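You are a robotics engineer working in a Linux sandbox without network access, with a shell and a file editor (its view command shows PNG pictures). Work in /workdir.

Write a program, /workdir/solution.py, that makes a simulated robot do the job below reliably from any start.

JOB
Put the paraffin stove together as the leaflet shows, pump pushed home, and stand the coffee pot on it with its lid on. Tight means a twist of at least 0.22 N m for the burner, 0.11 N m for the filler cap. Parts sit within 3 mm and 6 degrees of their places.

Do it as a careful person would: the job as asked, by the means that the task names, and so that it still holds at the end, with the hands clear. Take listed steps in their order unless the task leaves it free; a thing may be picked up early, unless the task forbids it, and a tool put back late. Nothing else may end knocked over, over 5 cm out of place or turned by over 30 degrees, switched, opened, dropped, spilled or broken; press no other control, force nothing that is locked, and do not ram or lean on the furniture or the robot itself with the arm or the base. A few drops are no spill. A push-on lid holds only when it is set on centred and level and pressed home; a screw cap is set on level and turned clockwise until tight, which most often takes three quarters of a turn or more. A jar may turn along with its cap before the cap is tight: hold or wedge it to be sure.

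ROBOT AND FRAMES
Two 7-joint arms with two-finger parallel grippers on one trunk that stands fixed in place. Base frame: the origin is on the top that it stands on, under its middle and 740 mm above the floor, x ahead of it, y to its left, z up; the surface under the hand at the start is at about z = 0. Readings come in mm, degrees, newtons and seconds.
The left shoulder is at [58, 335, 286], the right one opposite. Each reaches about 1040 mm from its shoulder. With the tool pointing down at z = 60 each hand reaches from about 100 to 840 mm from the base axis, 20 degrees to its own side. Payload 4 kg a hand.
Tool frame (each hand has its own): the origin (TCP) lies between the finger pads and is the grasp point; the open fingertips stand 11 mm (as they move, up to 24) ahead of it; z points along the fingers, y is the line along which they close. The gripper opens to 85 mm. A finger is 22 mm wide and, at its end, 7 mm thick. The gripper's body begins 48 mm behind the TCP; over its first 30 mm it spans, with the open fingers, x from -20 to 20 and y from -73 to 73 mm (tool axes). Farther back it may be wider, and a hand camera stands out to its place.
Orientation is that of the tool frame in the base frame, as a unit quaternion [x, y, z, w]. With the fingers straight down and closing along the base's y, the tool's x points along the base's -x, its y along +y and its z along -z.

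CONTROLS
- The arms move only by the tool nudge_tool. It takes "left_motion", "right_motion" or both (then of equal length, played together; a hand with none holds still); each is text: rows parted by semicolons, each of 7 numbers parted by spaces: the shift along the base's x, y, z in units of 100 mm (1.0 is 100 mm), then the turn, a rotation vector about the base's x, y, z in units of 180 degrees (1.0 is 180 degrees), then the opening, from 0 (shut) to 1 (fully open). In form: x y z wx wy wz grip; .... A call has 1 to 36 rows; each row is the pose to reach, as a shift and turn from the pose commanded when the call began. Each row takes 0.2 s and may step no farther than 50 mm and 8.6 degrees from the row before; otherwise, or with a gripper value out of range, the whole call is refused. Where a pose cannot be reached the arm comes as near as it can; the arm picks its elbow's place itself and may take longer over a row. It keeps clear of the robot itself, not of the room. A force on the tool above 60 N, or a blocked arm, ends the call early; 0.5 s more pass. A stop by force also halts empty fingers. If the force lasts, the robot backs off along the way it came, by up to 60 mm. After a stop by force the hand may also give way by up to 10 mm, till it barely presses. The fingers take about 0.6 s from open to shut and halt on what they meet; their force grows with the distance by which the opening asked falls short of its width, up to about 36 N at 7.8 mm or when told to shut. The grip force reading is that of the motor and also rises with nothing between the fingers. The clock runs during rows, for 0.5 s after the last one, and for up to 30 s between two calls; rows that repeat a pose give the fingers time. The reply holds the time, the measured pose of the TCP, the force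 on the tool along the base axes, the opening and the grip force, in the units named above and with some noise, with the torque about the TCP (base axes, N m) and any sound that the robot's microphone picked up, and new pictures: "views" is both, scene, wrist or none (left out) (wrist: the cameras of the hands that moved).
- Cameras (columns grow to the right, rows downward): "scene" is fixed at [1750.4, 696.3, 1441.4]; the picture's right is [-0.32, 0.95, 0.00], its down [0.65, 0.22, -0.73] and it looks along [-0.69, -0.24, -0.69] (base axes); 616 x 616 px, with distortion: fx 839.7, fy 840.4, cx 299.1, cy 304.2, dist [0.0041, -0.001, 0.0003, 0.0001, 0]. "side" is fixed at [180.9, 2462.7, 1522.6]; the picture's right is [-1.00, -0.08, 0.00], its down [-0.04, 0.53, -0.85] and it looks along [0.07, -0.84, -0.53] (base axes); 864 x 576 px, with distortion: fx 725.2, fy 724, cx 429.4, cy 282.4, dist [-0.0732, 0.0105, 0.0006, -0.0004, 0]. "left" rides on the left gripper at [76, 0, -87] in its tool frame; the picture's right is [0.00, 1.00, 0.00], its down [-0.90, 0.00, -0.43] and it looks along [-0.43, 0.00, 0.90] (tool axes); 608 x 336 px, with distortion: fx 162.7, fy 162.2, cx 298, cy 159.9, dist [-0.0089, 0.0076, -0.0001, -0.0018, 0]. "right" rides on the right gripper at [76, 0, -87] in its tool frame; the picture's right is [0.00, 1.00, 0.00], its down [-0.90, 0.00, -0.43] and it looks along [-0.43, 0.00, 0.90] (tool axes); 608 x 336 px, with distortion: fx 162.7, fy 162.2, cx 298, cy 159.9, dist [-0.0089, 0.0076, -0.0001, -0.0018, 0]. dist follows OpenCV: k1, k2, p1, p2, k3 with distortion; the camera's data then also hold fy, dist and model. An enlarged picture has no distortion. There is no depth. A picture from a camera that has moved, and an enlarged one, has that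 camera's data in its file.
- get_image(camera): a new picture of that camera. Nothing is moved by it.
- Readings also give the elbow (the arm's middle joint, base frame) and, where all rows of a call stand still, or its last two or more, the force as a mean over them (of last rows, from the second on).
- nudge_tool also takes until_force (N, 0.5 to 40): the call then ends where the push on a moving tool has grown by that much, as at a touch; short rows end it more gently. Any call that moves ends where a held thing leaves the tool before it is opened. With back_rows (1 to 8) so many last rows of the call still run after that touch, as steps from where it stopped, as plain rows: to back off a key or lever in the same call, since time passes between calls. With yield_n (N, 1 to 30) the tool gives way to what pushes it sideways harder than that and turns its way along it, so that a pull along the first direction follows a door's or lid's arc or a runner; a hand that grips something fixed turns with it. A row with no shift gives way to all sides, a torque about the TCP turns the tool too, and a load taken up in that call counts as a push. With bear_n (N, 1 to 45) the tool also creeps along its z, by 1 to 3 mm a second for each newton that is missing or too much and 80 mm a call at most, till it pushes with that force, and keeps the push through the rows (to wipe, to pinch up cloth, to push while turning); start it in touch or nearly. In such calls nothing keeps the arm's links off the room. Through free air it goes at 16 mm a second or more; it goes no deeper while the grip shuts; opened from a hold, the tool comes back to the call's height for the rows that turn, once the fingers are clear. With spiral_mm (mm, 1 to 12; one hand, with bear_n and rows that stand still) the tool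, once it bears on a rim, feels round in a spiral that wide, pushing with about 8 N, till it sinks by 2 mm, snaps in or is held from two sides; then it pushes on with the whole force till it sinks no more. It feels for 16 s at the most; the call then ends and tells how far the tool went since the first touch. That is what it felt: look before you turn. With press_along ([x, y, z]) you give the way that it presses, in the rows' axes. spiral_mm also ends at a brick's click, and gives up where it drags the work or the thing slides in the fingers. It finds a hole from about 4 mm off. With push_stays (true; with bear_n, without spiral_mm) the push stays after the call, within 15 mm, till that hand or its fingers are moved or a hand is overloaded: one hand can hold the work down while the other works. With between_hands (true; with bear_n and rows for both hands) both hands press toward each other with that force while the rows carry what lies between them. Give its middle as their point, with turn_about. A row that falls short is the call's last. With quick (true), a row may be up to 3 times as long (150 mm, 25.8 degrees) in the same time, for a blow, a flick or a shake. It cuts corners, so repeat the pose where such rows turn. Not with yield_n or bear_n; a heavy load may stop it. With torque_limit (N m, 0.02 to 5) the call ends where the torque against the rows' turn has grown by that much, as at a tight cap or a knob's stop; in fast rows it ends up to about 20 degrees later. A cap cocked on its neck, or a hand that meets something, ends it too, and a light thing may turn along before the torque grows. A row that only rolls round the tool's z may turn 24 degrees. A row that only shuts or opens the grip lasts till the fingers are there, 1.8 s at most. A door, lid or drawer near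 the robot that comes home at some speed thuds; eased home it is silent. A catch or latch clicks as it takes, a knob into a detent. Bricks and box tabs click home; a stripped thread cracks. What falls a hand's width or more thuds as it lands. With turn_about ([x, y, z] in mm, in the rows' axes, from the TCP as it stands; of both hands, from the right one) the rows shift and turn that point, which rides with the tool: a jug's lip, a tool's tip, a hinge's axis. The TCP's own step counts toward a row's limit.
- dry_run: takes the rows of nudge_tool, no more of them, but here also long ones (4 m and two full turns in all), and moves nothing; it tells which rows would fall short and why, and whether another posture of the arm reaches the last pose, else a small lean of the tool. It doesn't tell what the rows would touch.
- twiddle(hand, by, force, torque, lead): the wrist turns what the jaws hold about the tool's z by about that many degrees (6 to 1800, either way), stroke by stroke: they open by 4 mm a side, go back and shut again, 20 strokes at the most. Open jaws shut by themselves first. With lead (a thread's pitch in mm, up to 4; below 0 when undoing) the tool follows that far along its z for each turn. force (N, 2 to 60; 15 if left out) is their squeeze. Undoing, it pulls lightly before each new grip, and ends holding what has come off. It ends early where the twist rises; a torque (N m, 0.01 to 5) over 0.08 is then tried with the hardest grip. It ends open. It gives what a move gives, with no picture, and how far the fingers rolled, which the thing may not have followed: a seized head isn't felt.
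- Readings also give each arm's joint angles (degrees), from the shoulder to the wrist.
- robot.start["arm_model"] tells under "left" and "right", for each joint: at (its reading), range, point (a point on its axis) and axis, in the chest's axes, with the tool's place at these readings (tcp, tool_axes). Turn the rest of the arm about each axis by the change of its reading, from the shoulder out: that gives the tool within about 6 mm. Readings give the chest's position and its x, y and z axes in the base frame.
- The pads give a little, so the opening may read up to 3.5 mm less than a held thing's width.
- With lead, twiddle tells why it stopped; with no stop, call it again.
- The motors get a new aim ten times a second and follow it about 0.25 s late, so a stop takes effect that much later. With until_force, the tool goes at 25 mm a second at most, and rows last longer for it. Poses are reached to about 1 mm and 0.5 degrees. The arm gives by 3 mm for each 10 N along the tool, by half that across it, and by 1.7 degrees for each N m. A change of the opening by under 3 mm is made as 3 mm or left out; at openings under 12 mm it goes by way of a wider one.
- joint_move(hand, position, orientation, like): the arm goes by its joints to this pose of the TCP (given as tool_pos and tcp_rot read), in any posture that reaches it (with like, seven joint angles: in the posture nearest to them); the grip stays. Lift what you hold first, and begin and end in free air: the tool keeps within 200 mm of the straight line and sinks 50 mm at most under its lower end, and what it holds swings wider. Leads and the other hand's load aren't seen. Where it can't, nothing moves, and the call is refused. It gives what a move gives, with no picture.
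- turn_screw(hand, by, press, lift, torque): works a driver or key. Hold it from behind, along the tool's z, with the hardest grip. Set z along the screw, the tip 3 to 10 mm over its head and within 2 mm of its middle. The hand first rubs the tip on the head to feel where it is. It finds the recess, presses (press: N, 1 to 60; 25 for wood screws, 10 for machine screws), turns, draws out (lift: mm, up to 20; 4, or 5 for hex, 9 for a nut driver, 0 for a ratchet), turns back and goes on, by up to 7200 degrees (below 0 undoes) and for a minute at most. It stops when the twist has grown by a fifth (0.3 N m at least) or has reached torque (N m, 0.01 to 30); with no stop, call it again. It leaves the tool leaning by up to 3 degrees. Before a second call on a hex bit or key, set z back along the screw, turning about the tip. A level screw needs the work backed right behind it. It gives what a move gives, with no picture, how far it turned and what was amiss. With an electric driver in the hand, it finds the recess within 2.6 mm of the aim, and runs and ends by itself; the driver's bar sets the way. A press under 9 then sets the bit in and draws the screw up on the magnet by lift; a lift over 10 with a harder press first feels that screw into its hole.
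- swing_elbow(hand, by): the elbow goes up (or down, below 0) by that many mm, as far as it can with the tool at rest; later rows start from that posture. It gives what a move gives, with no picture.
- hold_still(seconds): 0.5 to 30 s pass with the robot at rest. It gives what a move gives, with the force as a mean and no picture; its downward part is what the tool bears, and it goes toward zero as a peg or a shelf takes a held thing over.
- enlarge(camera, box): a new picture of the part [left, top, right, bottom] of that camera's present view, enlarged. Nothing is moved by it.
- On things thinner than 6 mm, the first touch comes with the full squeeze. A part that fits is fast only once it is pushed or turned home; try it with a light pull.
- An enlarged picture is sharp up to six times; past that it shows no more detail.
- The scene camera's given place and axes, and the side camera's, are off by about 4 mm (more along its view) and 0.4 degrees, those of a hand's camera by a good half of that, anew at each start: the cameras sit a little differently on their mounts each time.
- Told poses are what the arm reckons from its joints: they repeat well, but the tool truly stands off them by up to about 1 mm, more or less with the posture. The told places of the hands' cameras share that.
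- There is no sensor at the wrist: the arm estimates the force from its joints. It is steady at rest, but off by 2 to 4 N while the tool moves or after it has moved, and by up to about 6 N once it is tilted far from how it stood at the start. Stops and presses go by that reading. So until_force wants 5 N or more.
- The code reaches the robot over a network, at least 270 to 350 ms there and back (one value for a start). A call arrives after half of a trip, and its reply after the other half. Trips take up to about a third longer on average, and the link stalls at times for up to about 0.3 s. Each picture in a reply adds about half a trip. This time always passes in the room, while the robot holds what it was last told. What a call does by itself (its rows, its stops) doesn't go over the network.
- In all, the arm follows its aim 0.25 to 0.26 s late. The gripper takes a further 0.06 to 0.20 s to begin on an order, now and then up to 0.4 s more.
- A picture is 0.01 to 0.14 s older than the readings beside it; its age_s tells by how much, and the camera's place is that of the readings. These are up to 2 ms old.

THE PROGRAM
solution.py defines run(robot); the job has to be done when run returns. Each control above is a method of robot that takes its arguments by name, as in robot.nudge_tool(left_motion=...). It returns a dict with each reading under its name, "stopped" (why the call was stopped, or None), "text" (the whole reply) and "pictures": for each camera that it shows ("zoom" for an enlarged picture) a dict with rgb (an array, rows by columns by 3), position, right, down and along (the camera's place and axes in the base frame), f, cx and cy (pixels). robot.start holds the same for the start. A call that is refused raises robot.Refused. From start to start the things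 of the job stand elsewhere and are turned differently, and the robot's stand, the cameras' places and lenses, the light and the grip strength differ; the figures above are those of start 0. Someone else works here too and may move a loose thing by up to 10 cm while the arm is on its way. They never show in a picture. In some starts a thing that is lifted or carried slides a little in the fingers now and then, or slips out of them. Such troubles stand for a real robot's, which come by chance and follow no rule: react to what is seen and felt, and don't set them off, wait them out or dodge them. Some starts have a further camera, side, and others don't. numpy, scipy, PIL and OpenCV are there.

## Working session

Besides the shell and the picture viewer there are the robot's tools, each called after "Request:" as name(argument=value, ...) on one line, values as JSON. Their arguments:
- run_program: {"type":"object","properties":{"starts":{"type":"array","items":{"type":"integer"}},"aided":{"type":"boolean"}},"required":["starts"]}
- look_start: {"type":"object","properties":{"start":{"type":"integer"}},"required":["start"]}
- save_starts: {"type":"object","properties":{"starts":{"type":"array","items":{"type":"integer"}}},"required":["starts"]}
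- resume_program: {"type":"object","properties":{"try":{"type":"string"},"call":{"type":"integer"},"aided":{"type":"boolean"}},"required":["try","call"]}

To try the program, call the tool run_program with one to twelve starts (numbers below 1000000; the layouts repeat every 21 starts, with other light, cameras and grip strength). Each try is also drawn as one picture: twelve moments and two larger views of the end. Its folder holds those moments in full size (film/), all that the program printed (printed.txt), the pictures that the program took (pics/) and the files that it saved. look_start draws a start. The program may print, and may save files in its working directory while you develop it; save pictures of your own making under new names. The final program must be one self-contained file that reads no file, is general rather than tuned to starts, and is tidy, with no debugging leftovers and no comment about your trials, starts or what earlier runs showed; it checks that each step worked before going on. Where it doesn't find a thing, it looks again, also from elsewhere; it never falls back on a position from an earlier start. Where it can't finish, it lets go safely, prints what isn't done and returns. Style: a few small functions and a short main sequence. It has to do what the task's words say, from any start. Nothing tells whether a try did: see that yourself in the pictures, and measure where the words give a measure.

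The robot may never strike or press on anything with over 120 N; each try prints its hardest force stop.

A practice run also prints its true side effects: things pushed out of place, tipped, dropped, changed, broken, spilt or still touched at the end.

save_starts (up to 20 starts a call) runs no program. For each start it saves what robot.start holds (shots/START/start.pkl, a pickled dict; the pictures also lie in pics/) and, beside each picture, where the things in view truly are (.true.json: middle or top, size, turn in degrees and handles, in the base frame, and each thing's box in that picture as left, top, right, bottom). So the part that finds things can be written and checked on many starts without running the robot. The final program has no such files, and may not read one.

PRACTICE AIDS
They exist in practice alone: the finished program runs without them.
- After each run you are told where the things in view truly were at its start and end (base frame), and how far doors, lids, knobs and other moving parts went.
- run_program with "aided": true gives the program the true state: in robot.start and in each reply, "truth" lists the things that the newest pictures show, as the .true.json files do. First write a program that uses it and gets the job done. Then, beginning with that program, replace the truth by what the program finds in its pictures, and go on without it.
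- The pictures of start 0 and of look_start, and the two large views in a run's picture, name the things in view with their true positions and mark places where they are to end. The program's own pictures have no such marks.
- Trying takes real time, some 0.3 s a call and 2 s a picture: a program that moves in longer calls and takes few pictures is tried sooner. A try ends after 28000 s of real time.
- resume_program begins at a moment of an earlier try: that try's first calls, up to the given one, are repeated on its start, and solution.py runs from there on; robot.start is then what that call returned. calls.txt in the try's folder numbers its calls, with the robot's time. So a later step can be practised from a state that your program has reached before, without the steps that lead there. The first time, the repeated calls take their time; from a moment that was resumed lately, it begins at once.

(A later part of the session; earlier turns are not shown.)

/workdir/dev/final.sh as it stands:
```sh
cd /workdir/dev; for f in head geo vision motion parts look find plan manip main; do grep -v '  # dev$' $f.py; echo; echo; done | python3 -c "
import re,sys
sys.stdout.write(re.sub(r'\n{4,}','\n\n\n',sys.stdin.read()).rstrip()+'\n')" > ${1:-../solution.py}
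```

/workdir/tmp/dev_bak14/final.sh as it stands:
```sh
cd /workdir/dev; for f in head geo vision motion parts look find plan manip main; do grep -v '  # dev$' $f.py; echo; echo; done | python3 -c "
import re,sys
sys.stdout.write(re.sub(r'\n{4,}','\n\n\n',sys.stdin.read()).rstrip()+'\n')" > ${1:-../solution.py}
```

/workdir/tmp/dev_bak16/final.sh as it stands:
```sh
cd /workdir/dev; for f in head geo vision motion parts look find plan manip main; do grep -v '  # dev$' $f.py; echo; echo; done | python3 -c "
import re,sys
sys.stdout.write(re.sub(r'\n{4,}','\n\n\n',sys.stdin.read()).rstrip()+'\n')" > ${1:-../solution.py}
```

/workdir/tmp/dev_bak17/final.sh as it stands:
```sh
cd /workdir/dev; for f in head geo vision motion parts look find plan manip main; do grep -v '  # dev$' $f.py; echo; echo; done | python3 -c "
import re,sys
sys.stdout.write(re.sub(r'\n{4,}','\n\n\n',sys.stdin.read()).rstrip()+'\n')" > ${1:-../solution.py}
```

```bash
cd /workdir; sh dev/final.sh; awk '/>>>> DROP pump/{f=1} f' runs/040_start354/log.txt | grep -vE "enlarge" | cut -c1-210 | head -48
```

```text
>>>> DROP pump from [642. 350.  79.] tilt 65.0
#195 t=611.7 nudge_tool  L p=[664.0, 367.3, 111.3] F=[-0.9, 1.4, -0.5] T=[-0.17, -0.09, -0.09] w=33.6 g=0.2 
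#0 T pump plunger 682 502 10 86 0
#0 T pump rest 626 333 11 0 0
#196 t=614.1 hold_still {'seconds': 1.5} 
#0 T pump plunger 660 536 10 86 0
#197 t=615.6 nudge_tool  L p=[664.0, 367.3, 111.3] F=[-1.1, 1.5, -0.5] T=[-0.18, -0.1, -0.11] w=0.0 g=18.5 
!!!! FAILED the pump slipped out of the fingers
#198 t=617.1 nudge_tool  L p=[664.0, 367.3, 111.3] F=[-0.8, 1.4, -0.6] T=[-0.17, -0.07, -0.1] w=33.9 g=0.0 
#199 t=619.0 nudge_tool  L p=[632.8, 358.5, 175.0] F=[-0.9, 2.1, 1.2] T=[-0.28, 0.03, -0.08] w=33.9 g=0.2 
#200 t=622.7 joint_move  L p=[635.9, 328.7, 172.2] F=[0.2, -0.3, -0.8] T=[-0.07, 0.03, 0.14] w=33.9 g=0.1 q=[-2, 44, 1, 67, -6, 71, -70] 
#202 t=631.1 joint_move  L p=[650.4, 317.4, 170.7] F=[0.3, 1.4, 1.1] T=[-0.25, 0.02, 0.06] w=33.9 g=0.1 q=[12, 53, 0, 53, 22, 86, 58] 
#204 t=636.0 joint_move  L p=[614.0, 332.8, 170.5] F=[-1.0, 1.1, 0.7] T=[-0.07, 0.04, 0.03] w=33.9 g=0.0 q=[6, 29, -2, 101, 30, 33, 118] 
   located pump 0.14 [580.6  333.3    9.26] ypr [36.45 87.9  12.46] moved [ 10.67  19.37 -11.93] ypr [ 0.49 -2.22  8.26] [0.11 0.14 0.13 0.13]
   located pump 0.19 [569.11 327.3   -8.22] ypr [ -9.07  78.75 -31.85] moved [14.91  3.65  1.33] ypr [-0.6  -5.56  1.83] [0.17 0.17 0.19 0.18]
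#206 t=651.0 joint_move  L p=[655.7, 351.1, 335.3] F=[0.0, 2.3, 1.6] T=[-0.33, 0.15, -0.13] w=33.9 g=0.1 q=[5, 25, -4, 76, 24, 61, 130] 
#207 t=653.5 joint_move  L p=[614.0, 333.7, 499.9] F=[-1.4, 0.1, 1.7] T=[-0.02, -0.06, 0.0] w=33.9 g=0.0 q=[7, 20, -2, 51, 16, 89, 144] 
#208 t=655.1 nudge_tool  L p=[614.2, 333.8, 499.5] F=[-1.4, 0.4, 1.8] T=[-0.06, -0.07, -0.02] w=85.0 g=0.0 
#209 t=656.4 joint_move  R p=[221.4, -612.8, 594.6] F=[0.2, -2.0, 1.7] T=[0.54, 0.06, -0.06] w=85.0 g=0.1 q=[-58, -5, 3, 60, 0, 105, 0] 
#210 t=657.5 joint_move  R p=[223.3, -612.9, 594.5] F=[-0.4, -1.7, 1.7] T=[0.32, 0.02, 0.13] w=85.0 g=0.1 q=[-57, -5, 3, 60, 0, 105, 0] 
#211 t=665.8 joint_move  L p=[292.9, 134.6, 478.4] F=[-1.6, 0.9, 1.4] T=[-0.11, -0.23, 0.19] w=85.0 g=0.0 q=[34, 0, -6, 75, 0, 105, 0] 
#217 t=671.0 joint_move  L p=[531.4, 204.3, 558.1] F=[0.9, 1.5, -0.1] T=[-0.22, 0.18, -0.02] w=85.0 g=0.0 q=[15, 15, 1, 45, 0, 100, 0] 
#225 t=677.1 joint_move  L p=[384.7, 358.1, 594.3] F=[0.8, 1.0, -0.8] T=[-0.22, 0.11, 0.09] w=85.0 g=0.0 q=[-5, -5, 0, 60, 0, 105, 0] 
#234 t=684.4 joint_move  L p=[290.5, 561.0, 594.2] F=[0.2, 0.8, -0.6] T=[-0.06, 0.1, 0.06] w=85.0 g=0.1 q=[-43, -5, 2, 60, 0, 105, 0] 
#235 t=687.7 joint_move  R p=[375.9, -386.0, 533.7] F=[1.3, -1.7, 2.2] T=[0.28, 0.02, 0.05] w=85.0 g=0.1 q=[-18, -2, -7, 67, -1, 105, 1] 
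#236 t=691.2 joint_move  R p=[291.9, -134.6, 478.5] F=[-1.0, -2.4, -0.2] T=[0.5, -0.29, -0.14] w=85.0 g=0.1 q=[8, 1, -32, 74, 1, 105, 0] 
#242 t=696.7 joint_move  R p=[530.9, -204.6, 558.3] F=[0.5, -2.9, 3.4] T=[0.21, 0.45, 0.03] w=85.0 g=0.0 q=[14, 15, -2, 45, 0, 100, 0] 
#250 t=702.9 joint_move  R p=[385.4, -358.8, 594.0] F=[1.0, -3.3, 2.5] T=[0.53, 0.45, 0.15] w=85.0 g=0.2 q=[-5, -5, 1, 60, 0, 105, 0] 
detect pump
   votes [0.55 0.14 0.   0.  ]
#258 t=719.4 joint_move  R p=[335.1, -506.0, 594.3] F=[0.1, -3.8, 1.8] T=[0.77, 0.42, 0.06] w=85.0 g=0.0 q=[-31, -5, 2, 60, 0, 105, 0] 
#259 t=721.6 joint_move  R p=[223.6, -613.2, 594.6] F=[0.1, -2.2, 3.1] T=[0.61, 0.41, 0.17] w=85.0 g=0.2 q=[-56, -5, 3, 60, 1, 105, 0] 
#260 t=724.3 joint_move  L p=[510.0, 597.6, 422.9] F=[0.6, 0.3, 0.8] T=[-0.03, 0.09, 0.05] w=85.0 g=0.0 q=[-32, 24, 0, 56, -2, 92, -28] 
#261 t=726.8 joint_move  L p=[654.6, 516.1, 161.0] F=[0.3, 1.3, 0.8] T=[-0.18, 0.09, 0.12] w=85.0 g=0.1 q=[-20, 52, 0, 51, -4, 79, -55] 
#263 t=730.2 joint_move  L p=[652.6, 496.3, 155.3] F=[-0.2, 1.0, 0.9] T=[-0.05, 0.17, 0.15] w=85.0 g=0.0 q=[-27, 44, 0, 76, -30, 56, -69] 
#264 t=732.5 joint_move  L p=[603.9, 551.6, 151.7] F=[-1.9, 1.7, 1.5] T=[-0.05, -0.1, 0.08] w=85.0 g=0.0 q=[-35, 35, 1, 101, -56, 33, -84] 
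#266 t=738.3 joint_move  L p=[630.5, 465.8, 119.4] F=[-1.3, 1.8, 1.0] T=[-0.14, -0.11, 0.13] w=85.0 g=0.0 q=[-20, 45, 0, 77, -15, 56, -6] 
#267 t=743.3 joint_move  L p=[669.0, 505.4, 158.7] F=[-0.3, 0.6, 0.5] T=[-0.15, -0.15, 0.11] w=85.0 g=0.2 q=[-5, 55, -1, 52, 26, 80, 73] 
   located pump 0.52 [615.06 523.16   6.87] ypr [106.75 -11.05  86.42] moved [ 0.52 -3.91  0.99] ypr [-2.11 -0.81 -6.34] [0.52 0.53 0.53 0.38]
###### pump
plan pump left 23.3 grasp 27 first 9.3 [440.   132.12   6.88] ypr [180.   0.  86.]
#269 t=756.1 joint_move  L p=[665.9, 537.6, 99.5] F=[-1.7, 0.1, 2.5] T=[0.06, -0.27, 0.25] w=85.0 g=0.0 q=[-19, 53, 1, 62, -1, 61, 3] 
   located pump 0.52 [615.19 523.42   6.68] ypr [11.83 86.54 -4.22] moved [0.18 0.51 0.17] ypr [-0.28  0.37  0.35] [0.52 0.52 0.32 0.26]
#271 t=759.0 nudge_tool  L p=[665.9, 537.5, 99.6] F=[-1.8, 0.3, 2.6] T=[0.03, -0.27, 0.25] w=28.0 g=0.0 
#272 t=760.0 nudge_tool  L p=[667.9, 544.5, 73.8] F=[1.8, 2.9, 1.9] T=[-0.32, 0.29, 0.13] w=28.3 g=0.0 
#273 t=761.1 nudge_tool  L p=[664.2, 544.1, 69.3] F=[-0.6, 1.0, -0.1] T=[-0.16, -0.07, 0.19] w=28.3 g=0.0 
#274 t=762.2 nudge_tool  L p=[666.1, 544.8, 71.4] F=[-0.4, 2.1, 1.3] T=[-0.33, 0.06, 0.04] w=28.3 g=0.1 
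   located pump 0.52 [614.96 523.3    6.25] ypr [-41.52  83.04 -57.33] moved [ 0.56  0.29 -0.32] ypr [-0.27  0.11  0.38] [0.52 0.52 0.27 0.27]
```

```bash
cd /workdir; awk '/>>>> DROP leg/{f=1} f' runs/040_start345/log.txt | grep -E "DROP|FAILED|T stove leg|located leg|stopped|take|pick|grasp" | grep -v " 99 " | cut -c1-230 | head -70
```

```text
>>>> DROP leg from [318. 173. 264.] tilt 37.0
#0 T stove leg 326 179 10 90 -8
#0 T stove leg 326 179 9 90 -8
!!!! FAILED the leg slipped out of the fingers
   located leg 0.17 [288.08 118.48   9.55] ypr [-86.75 -15.05 -15.3 ] moved [-7.4   3.46 -3.9 ] ypr [ 2.89 11.03 10.48] [0.1  0.17 0.17 0.16]
   located leg 0.43 [403.02 126.16   3.57] ypr [25.62  0.86 -2.95] moved [-0.77  0.5   0.38] ypr [-0.09  0.36  0.22] [0.43 0.4  0.38 0.44]
   located leg 0.44 [403.23 126.41   8.38] ypr [25.61  0.72 -3.  ] moved [ 0.1  -0.06  0.25] ypr [-0.01 -0.04 -0.03] [0.44 0.43 0.44 0.39]
   located leg 0.22 [212.55 453.48  20.9 ] ypr [-90.01 -83.33 -89.92] moved [ 9.86  2.64 21.37] ypr [ -1.01 -18.8    0.4 ] [0.08 0.22 0.22 0.15]
   located leg 0.34 [199.75 459.39   3.1 ] ypr [90.02 64.74 89.98] moved [0.32 0.1  1.35] ypr [ 1.02 -0.13  0.06] [0.34 0.31 0.3  0.3 ]
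   located leg 0.24 [415.94 398.13   8.62] ypr [94.22 85.66 95.29] moved [-7.79 -0.57 -2.63] ypr [ 1.04  3.82 -0.04] [0.24 0.26 0.2  0.2 ]
   located leg 0.29 [609.3  454.02  10.44] ypr [ 87.72  67.07 -92.14] moved [-0.1  -0.06 -0.32] ypr [ 2.44 -0.09 -0.01] [0.29 0.29 0.29 0.31]
   located leg 0.27 [589.43 455.36   7.74] ypr [ 83.93  72.87 -94.92] moved [0.01 0.01 0.07] ypr [0.11 0.04 0.02] [0.27 0.27 0.27 0.27]
   located leg 0.14 [199.42 476.51  12.13] ypr [ 90.29 -14.49  93.58] moved [-3.74  1.13  1.53] ypr [6.34 0.45 0.44] [0.14 0.11 0.12 0.11]
   located leg 0.25 [360.24 461.96   3.26] ypr [-89.89  18.21  89.93] moved [-0.1   0.01 -0.34] ypr [-4.55  0.01 -0.01] [0.25 0.25 0.25 0.25]
   located leg 0.28 [396.02 481.78 -10.31] ypr [-89.86  33.86  90.14] moved [  1.99 -10.89   3.25] ypr [-16.92   0.9    3.16] [0.13 0.28 0.28 0.28]
   located leg 0.08 [-89.62 252.15   4.1 ] ypr [79.69 88.22 67.02] moved [ 1.24 -0.72  0.37] ypr [ 0.9  -1.21 -0.64] [0.08 0.05 0.05 0.04]
   located leg 0.23 [ 31.7 239.2 156.1] ypr [168.73 -12.11 161.36] moved [-0.55 -0.01 -0.  ] ypr [-1.16  0.3   0.13] [0.23 0.21 0.22 0.2 ]
   located leg 0.07 [-55.72 253.88  -1.43] ypr [ -4.5   85.52 -18.98] moved [ 6.23 -3.64 14.11] ypr [-1.39 -4.26 -0.9 ] [0.04 0.05 0.04 0.07]
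   located leg 0.07 [-80.35 253.62   2.88] ypr [-166.8   -69.87   -0.8 ] moved [3.39 2.54 0.64] ypr [ 1.18 -1.91  1.18] [0.07 0.05 0.08 0.05]
   located leg 0.32 [ 13.14 298.68 165.28] ypr [-66.59  -1.26 179.99] moved [-0.32  0.14  0.46] ypr [-0.11  0.16  0.08] [0.32 0.23 0.25 0.24]
   located leg 0.33 [ 16.55 300.26 162.42] ypr [-66.23  -1.37 179.96] moved [-0.91 -4.46  0.55] ypr [-13.4   -0.16   0.13] [0.23 0.17 0.32 0.33]
   located leg 0.26 [  81.24 -438.49    0.27] ypr [-94.67  -2.24  82.19] moved [-28.45  -7.25 -10.34] ypr [-2.41 15.7  -9.64] [0.09 0.25 0.26 0.25]
   located leg 0.35 [-132.26 -450.12   24.37] ypr [108.96 -49.6   75.25] moved [-0.1  -0.01 -0.07] ypr [0.77 0.29 0.04] [0.35 0.33 0.37 0.32]
   located leg 0.47 [-152.24 -459.78   11.98] ypr [104.71 -50.83  78.56] moved [-12.64   0.13  -2.82] ypr [-0.82 -1.81  0.  ] [0.38 0.47 0.31 0.45]
   located leg 0.19 [816.43 -79.76  19.73] ypr [-90.69 -84.46  90.12] moved [17.63  5.02 -4.37] ypr [  7.47 -19.22  -2.71] [0.06 0.18 0.19 0.16]
   located leg 0.22 [694.52 -71.6  157.25] ypr [ 177.48   -6.18 -177.09] moved [-0.99 -0.12  2.49] ypr [ 2.02  0.39 -0.09] [0.22 0.18 0.18 0.23]
   located leg 0.14 [657.57 -80.35 101.09] ypr [ 77.72  -9.85 131.04] moved [19.69 41.04 16.42] ypr [  0.94 -10.82  18.73] [0.09 0.14 0.1  0.11]
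   located leg 0.17 [ 343.47 -409.98   35.88] ypr [-113.8   -81.29  118.63] moved [23.16 10.01  4.03] ypr [ -1.63 -17.02  17.71] [0.09 0.16 0.17 0.16]
   located leg 0.54 [ 180.72 -478.46   47.12] ypr [ 89.93 -64.84  90.11] moved [35.96  0.72  7.2 ] ypr [-10.35 -19.09   3.38] [0.26 0.54 0.41 0.39]
   located leg 0.51 [ 334.13 -477.69   46.47] ypr [ 89.27 -74.93 -89.17] moved [-0.36  0.79  5.41] ypr [-8.62  0.17  0.12] [0.46 0.38 0.39 0.51]
plan leg right 19.4 grasp 14 first 5.4 [ 400.   -174.15    4.54] ypr [ 90. -71.   0.]
   located leg 0.49 [ 172.46 -468.12   45.88] ypr [ 91.03 -64.78  89.09] moved [ 3.27 -9.89 -8.25] ypr [-0.06  0.47 -0.02] [0.11 0.49 0.42 0.49]
   located leg 0.56 [ 168.83 -459.68   48.09] ypr [ 90.53 -65.58  89.49] moved [ 5.63 -6.7  -3.58] ypr [ 0.8  -0.22 -0.06] [0.17 0.56 0.56 0.44]
   located leg 0.56 [ 176.92 -455.61   47.73] ypr [ 89.77 -65.42  90.22] moved [ 1.32 -3.86  8.09] ypr [-0.16 -0.31  0.04] [0.46 0.56 0.56 0.56]
   located leg 0.49 [ 182.65 -451.98   46.32] ypr [ 90.71 -65.63  89.58] moved [ 0.24 -3.89  5.73] ypr [0.21 0.39 0.22] [0.46 0.45 0.46 0.49]
!!!! FAILED the right hand missed the leg
   located leg 0.31 [ 196.41 -447.05   34.01] ypr [ 89.64 -67.85  90.36] moved [-9.25 -9.51 13.74] ypr [ 2.22 -0.42 -0.21] [0.17 0.31 0.31 0.31]
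   located leg 0.35 [ 324.97 -474.47   49.3 ] ypr [-88.11 -65.79  87.61] moved [-0.04 -0.01  0.85] ypr [ 0.04  0.02 -0.01] [0.35 0.35 0.35 0.32]
   located leg 0.35 [ 323.52 -474.46   49.28] ypr [-88.04 -65.78  87.53] moved [-0.03 -0.01  0.04] ypr [ 0.    0.02 -0.  ] [0.35 0.35 0.35 0.32]
   located leg 0.21 [ 283.28 -447.05    4.39] ypr [128.84 -69.07  60.97] moved [-5.05 18.59  5.55] ypr [ 3.01 -7.83  6.88] [0.11 0.17 0.21 0.18]
   located leg 0.56 [ 304.83 -470.41   60.96] ypr [ 89.67 -74.08  90.32] moved [0.01 0.   0.66] ypr [-0.48 -0.01 -0.  ] [0.56 0.55 0.55 0.56]
   located leg 0.55 [ 296.04 -470.4    60.96] ypr [ 89.7  -74.7   90.29] moved [-0.   -0.    0.15] ypr [ 0.08  0.   -0.  ] [0.55 0.55 0.55 0.56]
plan leg right 25.4 grasp 8 first 8.2 [ 400.   -174.15    4.54] ypr [ 90. -71.   0.]
   located leg 0.42 [ 296.35 -470.64   59.63] ypr [ 94.1  -74.46  85.86] moved [-1.35 -0.12  0.32] ypr [-0.21  1.18 -0.19] [0.42 0.38 0.39 0.35]
   located leg 0.43 [ 281.99 -479.63   61.46] ypr [ 97.05 -74.17  86.37] moved [ -0.36   9.2  -14.34] ypr [-0.21  0.82  3.35] [0.36 0.43 0.42 0.31]
   located leg 0.43 [ 266.48 -470.97   62.2 ] ypr [ 95.51 -73.6   87.95] moved [  3.58  -8.97 -14.93] ypr [-0.6  -0.4   0.11] [0.2  0.38 0.43 0.27]
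   located leg 0.42 [ 258.35 -462.93   60.91] ypr [ 96.19 -72.94  87.33] moved [ 1.24 -8.52 -7.63] ypr [-0.65  0.22  0.03] [0.21 0.37 0.42 0.38]
!!!! FAILED the right hand missed the leg
   located leg 0.24 [ 265.03 -470.79   56.51] ypr [ 80.41 -69.51 104.12] moved [-6.71  6.59  6.1 ] ypr [-2.97 -5.33  1.97] [0.2  0.24 0.21 0.24]
   located leg 0.34 [ 407.49 -446.84    5.95] ypr [-90.29  49.63  88.81] moved [-0.01  0.08  0.07] ypr [0.05 0.   0.02] [0.34 0.35 0.34 0.34]
   located leg 0.35 [ 400.48 -446.98    6.04] ypr [-90.3   49.41  88.84] moved [ 0.01 -0.    0.21] ypr [-0.02 -0.    0.  ] [0.35 0.34 0.35 0.34]
   located leg 0.20 [ 428.91 -420.58    1.25] ypr [ 56.37 -67.36 -61.46] moved [  7.61   7.6  -10.06] ypr [ 0.13 -9.11 -2.93] [0.1  0.2  0.18 0.15]
   located leg 0.31 [ 266.94 -474.31   12.34] ypr [-90.68  44.15 -91.06] moved [-0.58 -0.46  0.05] ypr [-0.52  0.83 -0.69] [0.31 0.32 0.32 0.31]
   located leg 0.36 [ 270.38 -482.04    0.06] ypr [-90.18  47.1  -90.13] moved [14.09  3.05 -6.22] ypr [2.61 0.03 0.06] [0.33 0.32 0.32 0.36]
   located leg 0.17 [ 278.62 -425.28  -33.4 ] ypr [152.77 -49.68  28.31] moved [-26.01 -14.83 -16.98] ypr [-1.37 14.02 -5.06] [0.11 0.17 0.14 0.16]
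   located leg 0.32 [ 460.47 -457.27   53.51] ypr [-90.33 -59.95  90.58] moved [0.07 0.07 1.04] ypr [-0.02 -0.04  0.04] [0.32 0.32 0.32 0.32]
   located leg 0.32 [ 479.8  -457.44   52.87] ypr [-90.2  -55.44  90.37] moved [0.   0.02 1.52] ypr [-0.33 -0.02  0.04] [0.32 0.32 0.32 0.32]
   located leg 0.35 [ 345.19 -431.5    38.45] ypr [ 88.79 -71.42  91.28] moved [29.23 15.09  8.43] ypr [  1.09 -18.7   -0.17] [0.11 0.29 0.32 0.35]
   located leg 0.32 [ 498.02 -451.9     0.52] ypr [ 88.47  79.23 -91.48] moved [ 4.56  4.08 12.37] ypr [0.24 0.6  0.02] [0.3  0.29 0.32 0.3 ]
   located leg 0.22 [  77.01 -449.55  -15.29] ypr [-93.54  -2.85  84.17] moved [-15.76  -2.61  -7.59] ypr [ 2.8  15.73  6.36] [0.11 0.22 0.22 0.22]
   located leg 0.33 [  75.52 -461.47   12.63] ypr [-90.33  51.71  89.54] moved [ 0.01 -0.02  0.14] ypr [-0.03  0.   -0.  ] [0.33 0.26 0.26 0.21]
   located leg 0.33 [ -72.3  -461.44   13.14] ypr [-90.    49.92 -89.33] moved [-0.11 -0.49  0.7 ] ypr [ 0.13  0.08 -0.35] [0.33 0.33 0.33 0.33]
   located leg 0.07 [-80.79 255.31   4.47] ypr [-164.57  -70.57   -3.59] moved [3.45 3.29 0.46] ypr [ 1.98 -1.87  1.23] [0.07 0.05 0.05 0.05]
   located leg 0.33 [ 13.76 297.91 165.61] ypr [-66.57  -0.69 179.92] moved [ 0.02 -0.01  0.  ] ypr [-0.03  0.    0.  ] [0.33 0.29 0.34 0.25]
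   located leg 0.28 [ 16.97 299.39 154.68] ypr [-65.96  -0.88 179.98] moved [ 8.37 -4.34  9.2 ] ypr [-15.16  -7.06   2.12] [0.2  0.28 0.28 0.28]
   located leg 0.27 [ 808.09 -426.98    1.8 ] ypr [-89.96   6.47  91.68] moved [  1.71   8.1  -11.16] ypr [10.99  0.16 -0.19] [0.23 0.27 0.27 0.25]
   located leg 0.48 [ 647.54 -419.81    4.94] ypr [89.77 75.59 89.71] moved [0.   0.01 2.26] ypr [0.59 0.01 0.03] [0.48 0.49 0.48 0.47]
plan leg left inf grasp 0 first inf None
!!!! FAILED neither hand can take the leg to its place
   located leg 0.28 [ 648.39 -419.29    2.79] ypr [85.85 77.42 85.83] moved [ 2.21 -0.04  0.84] ypr [-1.86 -0.84 -0.06] [0.28 0.29 0.28 0.28]
```

```bash
cd /workdir; ls; wc -l solution.py dev/*.py | tail -40
```

```text
__pycache__
dev
pics
runs
shots
solution.py
start0
tmp
    59 dev/bundle.py
    57 dev/dbg.py
    73 dev/devrun.py
    44 dev/e1.py
    49 dev/e10.py
    32 dev/e11.py
    36 dev/e12.py
    40 dev/e13.py
    29 dev/e14.py
    24 dev/e2.py
    26 dev/e3.py
    44 dev/e4.py
    28 dev/e5.py
    22 dev/e6.py
    36 dev/e7.py
    27 dev/e8.py
    15 dev/e9.py
     8 dev/ed.py
     6 dev/ed2.py
   226 dev/find.py
   196 dev/geo.py
    22 dev/head.py
     1 dev/lib.py
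   111 dev/look.py
   143 dev/main.py
   328 dev/manip.py
    97 dev/mock.py
    12 dev/mont.py
   429 dev/motion.py
     1 dev/none.py
    25 dev/par.py
   175 dev/parts.py
   381 dev/plan.py
    18 dev/rv.py
    18 dev/stack.py
     9 dev/sv.py
    25 dev/truth.py
   195 dev/vision.py
    30 dev/x.py
  5359 total
```

```bash
cd /workdir; cat dev/find.py
```

```text
# ---------------------------------------------------------------- finding things

Fit = namedtuple("Fit", "score pose marks lookout")
LOOKOUTS = [(-40, 0, 0, 75, 0, 105, 0), (-15, 15, 0, 45, 0, 100, 0), (5, -5, 0, 60, 0, 105, 0)]
SWINGS = (0, 35, -20, 60, 18)


class Hopeless(Exception):
    """The job can't be finished."""


def look_round(cell, swing):
    """Views of the table from high up: for each lookout the whole picture, then enlarged parts of it."""
    lookouts, ground = [], (shift(500) @ grid(580, 860, step=20))[:, :3, 3]
    for hand in cell.hands:
        hand.take_posture(hand.raised(hand.posture, 500))
        hand.set_grip(0 if hand.held else FULL)
    for hand in cell.hands:
        hand.other.park()
        for bearing, *joints in LOOKOUTS:
            posture = np.array([hand.outward * (bearing + swing), *joints])
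            room = hand.clearance(posture[None], cell.obstacles(extra=hand.other.body_points()), load=True)
            if room > 20 and hand.take_posture(posture):
                eye = (hand.pose @ hand.camera)[:3, 3]
                below = ground[norm((ground - eye)[:, :2], axis=1) < 0.9 * eye[2]]
                lookouts.append([hand.picture()] + hand.mosaic(below))
    return lookouts


def likeliest(shape, rest, places, views, slack):
    """The three poses that suit the views best, with the shape at rest near one of the places and turned any way."""
    step = 360 if shape.symmetric and tilt(rest) < 5 else 90 * slack / shape.radius
    rest = frame(apply(rest, shape.middle) * [-1, -1, 0]) @ rest
    rough = search(shape, product(np.float32(places), np.float32(turns(Z, 180, step) @ rest)), views, slack, 40)
    finer = product(grid(slack, slack, step=0.33 * slack), turns(Z, step % 360, 0.33 * step))
    return search(shape, product(np.array(rough) @ inv(rest), finer @ rest), views, slack / 2.5, 3)


def ranked(fits, tolerance):
    """The poses of unlike fits, in the order of the votes that they get from the lookouts."""
    fits, tally = sorted(fits, key=lambda fit: fit.score), []
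    while fits:
        alike = [norm(fit.marks - fits[-1].marks, axis=1).max() < tolerance for fit in fits]
        votes = {fit.lookout: max(0, fit.score - 0.25) for fit in compress(fits, alike)}
        tally.append((sum(votes.values()), fits[-1].pose))
        fits = list(compress(fits, np.logical_not(alike)))
    log("   votes", np.sort([v for v, _ in tally])[::-1][:4].round(2))  # dev
    return [pose for votes, pose in sorted(tally, key=lambda entry: -entry[0]) if votes > 0.05]


def known_pieces(cell, with_rim):
    """Pieces of the known things on which nothing else can lie and, with_rim, of the table's edge."""
    things = [t for t in cell.things if not t.lost and t.kind not in ("ring", "pump rest")]
    pieces = [apply(t.pose, piece) for t in things for piece in t.shape.pieces]
    if with_rim:
        rim = apply(cell.table, oblong(-700, 700, -440, 440, 0))
        for a, b in zip(rim, np.roll(rim, 1, 0)):
            pieces += list(np.linspace([a, (29 * a + b) / 30], [(a + 29 * b) / 30, b], 30))
    return pieces


def detect(cell, shape, rests, lookouts, near=0 * X, within=np.inf):
    """The poses in which the shape seems to lie on the table within that distance of a point, the likeliest first."""
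    slack, fits = 0.8 * shape.radius ** 0.5, []
    if cell.table is None:
        places = shift(300) @ grid(600, 600, step=slack)
    else:
        places = cell.table @ grid(700, 440, step=slack)
    places = places[norm(places[:, :2, 3] - near[:2], axis=1) < within]
    known = known_pieces(cell, with_rim=cell.table is not None and shape.radius < 200)
    for number, views in enumerate(lookouts):
        views = among_things(cell, None, views)
        for view in views:
            view.overlooked = view.overlooked + known
        for rest in rests:
            in_sight = np.any([view.clear(places[:, :3, 3] + apply(rest, shape.middle)[2] * Z) for view in views], 0)
            spread = (slack, slack, 0, 0, 0, 8) if tilt(rest) < 5 else (slack, slack, 3, 8, 8, 8)
            for pose in likeliest(shape, rest, places[in_sight], views, slack) if in_sight.any() else ():
                pose, score = refine(shape, exact(pose), views, spread, 0.6 * slack, frame(apply(pose, shape.middle)))
                fits.append(Fit(score, pose, apply(pose, shape.marks), number))
    DBG[:] = fits  # dev
    return ranked(fits, 12 + slack)


def by_handiness(cell, thing):
    """The hands in the order in which they are fit to look at the thing."""
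    return sorted(cell.hands, key=lambda hand: (bool(hand.held), abs(norm((hand.shoulder - thing.middle)[:2]) - 450)))


def close_views(cell, thing):
    """Two views of the place where the thing is thought to be; three of a dropped thing."""
    views = []
    for hand in by_handiness(cell, thing):
        for slant in (15, 40, 40)[len(views):2 + thing.dropped]:
            hand.other.park()
            if hand.go_see(thing.middle, 190 + thing.shape.radius, slant, views, [thing]):
                views.append(hand.zoom(thing.corners, 40 if thing.dropped else 20))
    return views


def plausible(cell, thing, pose):
    """Whether the thing can be in that pose: where it last was, or else resting on the table or on something,
    mostly in the open, and with edges of its own rather than those of other things."""
    if norm(apply(pose, thing.shape.marks) - apply(thing.rest, thing.shape.marks), axis=1).max() < 15:
        return True
    points, others = apply(pose, thing.shape.skin), [t for t in cell.things if not t.lost and t is not thing]
    eye = points.mean(0) + 1000 * Z
    hidden = np.any([t.shape.hides(apply(inv(t.pose), eye), apply(inv(t.pose), points)) for t in others], 0)
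    their_edges = cKDTree(np.vstack([apply(t.pose, t.shape.points) for t in others]))
    borrowed = their_edges.query(apply(pose, thing.shape.points))[0] < 4
    resting = min(points[:, 2].min(), cell.obstacles(thing).query(points)[0].min()) < 8
    return resting and points[:, 2].min() > -5 and hidden.mean() < 0.5 and borrowed.mean() < 0.45


def sharpen(cell, thing, guess, views):
    """The score and the pose of the thing's best fit near the guess.
    A leg's straight post suits many edges, and counts for less."""
    thing.pose, thing.lead = guess, 0
    about = frame(thing.middle) @ turn(Z, np.degrees(np.arctan2(guess[1, 2], guess[0, 2])))
    if tilt(guess) < 1:
        moves, spread = product(grid(12, 12), turns(Z, 0 if thing.shape.symmetric else 180, 2.5)), (3, 3, 0, 0, 0, 3)
    else:
        moves, spread = product(grid(12, 12, 12), product(turns(Z, 15, 5), turns(Y, 20, 5))), FREE
    score = locate(cell, thing, views, guess, moves, spread, about) * (0.85 if thing.kind == "leg" else 1)
    return score * plausible(cell, thing, thing.pose), thing.shape.grounded(thing.pose)


def look_closely(cell, thing, guess):
    """Checks and sharpens a guess. A fallen thing may lean on others in any way, the burner may have its nut on
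    either side of its head, and a leg's post its arm at either end and to any side. Gives the score and the pose."""
    thing.pose, shape = guess, thing.shape
    if not (views := close_views(cell, thing)):
        return 0, guess
    fit, shown = sharpen(cell, thing, guess, views), among_things(cell, thing, views)

    def fitted(pose):
        return refine(shape, pose, shown, FREE, 3, frame(apply(pose, shape.middle)))[0]

    def bettered(poses):
        poses = [pose for pose in poses if plausible(cell, thing, pose)]
        poses.sort(key=lambda pose: -evidence(shape, pose, shown))
        fits = [fit] + [sharpen(cell, thing, shape.grounded(pose), views) for pose in poses[:1]]
        return max(fits, key=lambda fit: evidence(shape, fit[1], shown) if fit[0] else -np.inf)

    if (thing.dropped or tilt(guess) > 5) and fit[0] < SURE:
        spins = SPINS[::24 if shape.symmetric else 6]
        fit = bettered(home_in(shape, pose @ spin, shown) for pose in (guess, guess @ shape.flip) for spin in spins)
    if thing.kind == "burner":
        fit = bettered([fitted(fit[1] @ shape.flip)])
    if thing.dropped and thing.kind == "leg":
        rolls = product(turns(Z, 180, 3), grid(z=40))
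        twins = [twin for pose in (fit[1], fit[1] @ shape.flip) for twin in search(shape, pose @ rolls, shown, 3, 3)]
        fit = bettered(map(fitted, twins))
    return fit


def confirm(cell, thing, guesses, enough=FOUND):
    """Settles on the best of the guesses for a thing, by close looks; without any good one it stays lost."""
    best, thing.lost = (0, thing.pose), True
    for guess in guesses:
        if best[0] < SURE:
            best = max(best, look_closely(cell, thing, guess), key=lambda option: option[0])
    thing.pose, thing.lost = thing.rest, best[0] < enough
    if not thing.lost:
        thing.rest_at(best[1])


def find_room(cell, pictures):
    """Finds the table and the leaflet, which faces the robot.
    The wall stands behind the table's edge on the leaflet's side."""
    cell.table = next(iter(detect(cell, SHAPES["table"], [np.eye(4)], [pictures])), None)
    if cell.table is not None:
        for pose in detect(cell, SHAPES["leaflet"], [np.eye(4)], [pictures]):
            if inv(pose)[1, 3] < 0:
                cell.things.insert(0, Thing("leaflet's room", pose))
                back = cell.table[:3, 1] * np.sign((inv(cell.table) @ pose)[1, 3])
                cell.wall = np.r_[back[:2], back @ cell.table[:3, 3] + 450]
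                log("table", show(cell.table), "leaflet", show(pose), "wall", cell.wall)  # dev
                return True
    cell.table = None
    return False


def find_things(cell, things, lookouts, anyhow, within):
    """Looks for the things within that distance of where they last were: as they were set down and, if dropped or
    with anyhow, as they may have tumbled. The big ones are placed roughly before a hand goes near."""
    def guesses(thing):
        log("detect", thing.kind)  # dev
        rests = ([] if thing.dropped else [thing.rest]) + (thing.tumbles if thing.dropped or anyhow else [])
        return detect(cell, thing.shape, rests, lookouts, thing.middle, within)[:3]

    rough = {}
    for thing in things:
        if thing.shape.radius > 100 and (poses := guesses(thing)):
            rough[thing], thing.pose, thing.lost = poses, poses[0], False
    for hand in cell.hands if cell.the("tank") in rough else ():
        calibrate(hand, lookouts)
    for thing in things:
        confirm(cell, thing, rough.get(thing) or guesses(thing))


def find_lost(cell, within=280):
    """Looks where a thing last was, then nearby, then all over the table from other lookouts each time,
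    until nothing is lost."""
    for thing in cell.things:
        if thing.lost and cell.table is not None:
            confirm(cell, thing, [thing.pose], FOUND if thing.kind in WEIGHTS else SURE)
    for swing in SWINGS:
        if lost := [thing for thing in cell.things if thing.lost]:
            lookouts = look_round(cell, swing if cell.wall is not None else -abs(swing) / 3)
            if cell.table is not None or find_room(cell, [views[0] for views in lookouts]):
                find_things(cell, lost, [views[1:] for views in lookouts], swing != 0, np.inf if swing else within)
    if lost := [thing.kind for thing in cell.things if thing.lost]:
        raise Hopeless(f"not found: {', '.join(lost)}")


def survey(cell):
    """Finds everything on the table, the big things first."""
    cell.things = [Thing(kind) for kind in ON_THE_TABLE]
    for holder, (kind, places) in HOLDERS.items():
        cell.the(holder).shape = SHAPES[holder].joined(SHAPES[kind], *places)
    find_lost(cell, np.inf)
    for holder, (kind, places) in HOLDERS.items():
        cell.the(holder).shape = SHAPES[holder]
        cell.things += [Thing(kind, cell.the(holder).pose @ place) for place in places]
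DBG = []  # dev
```

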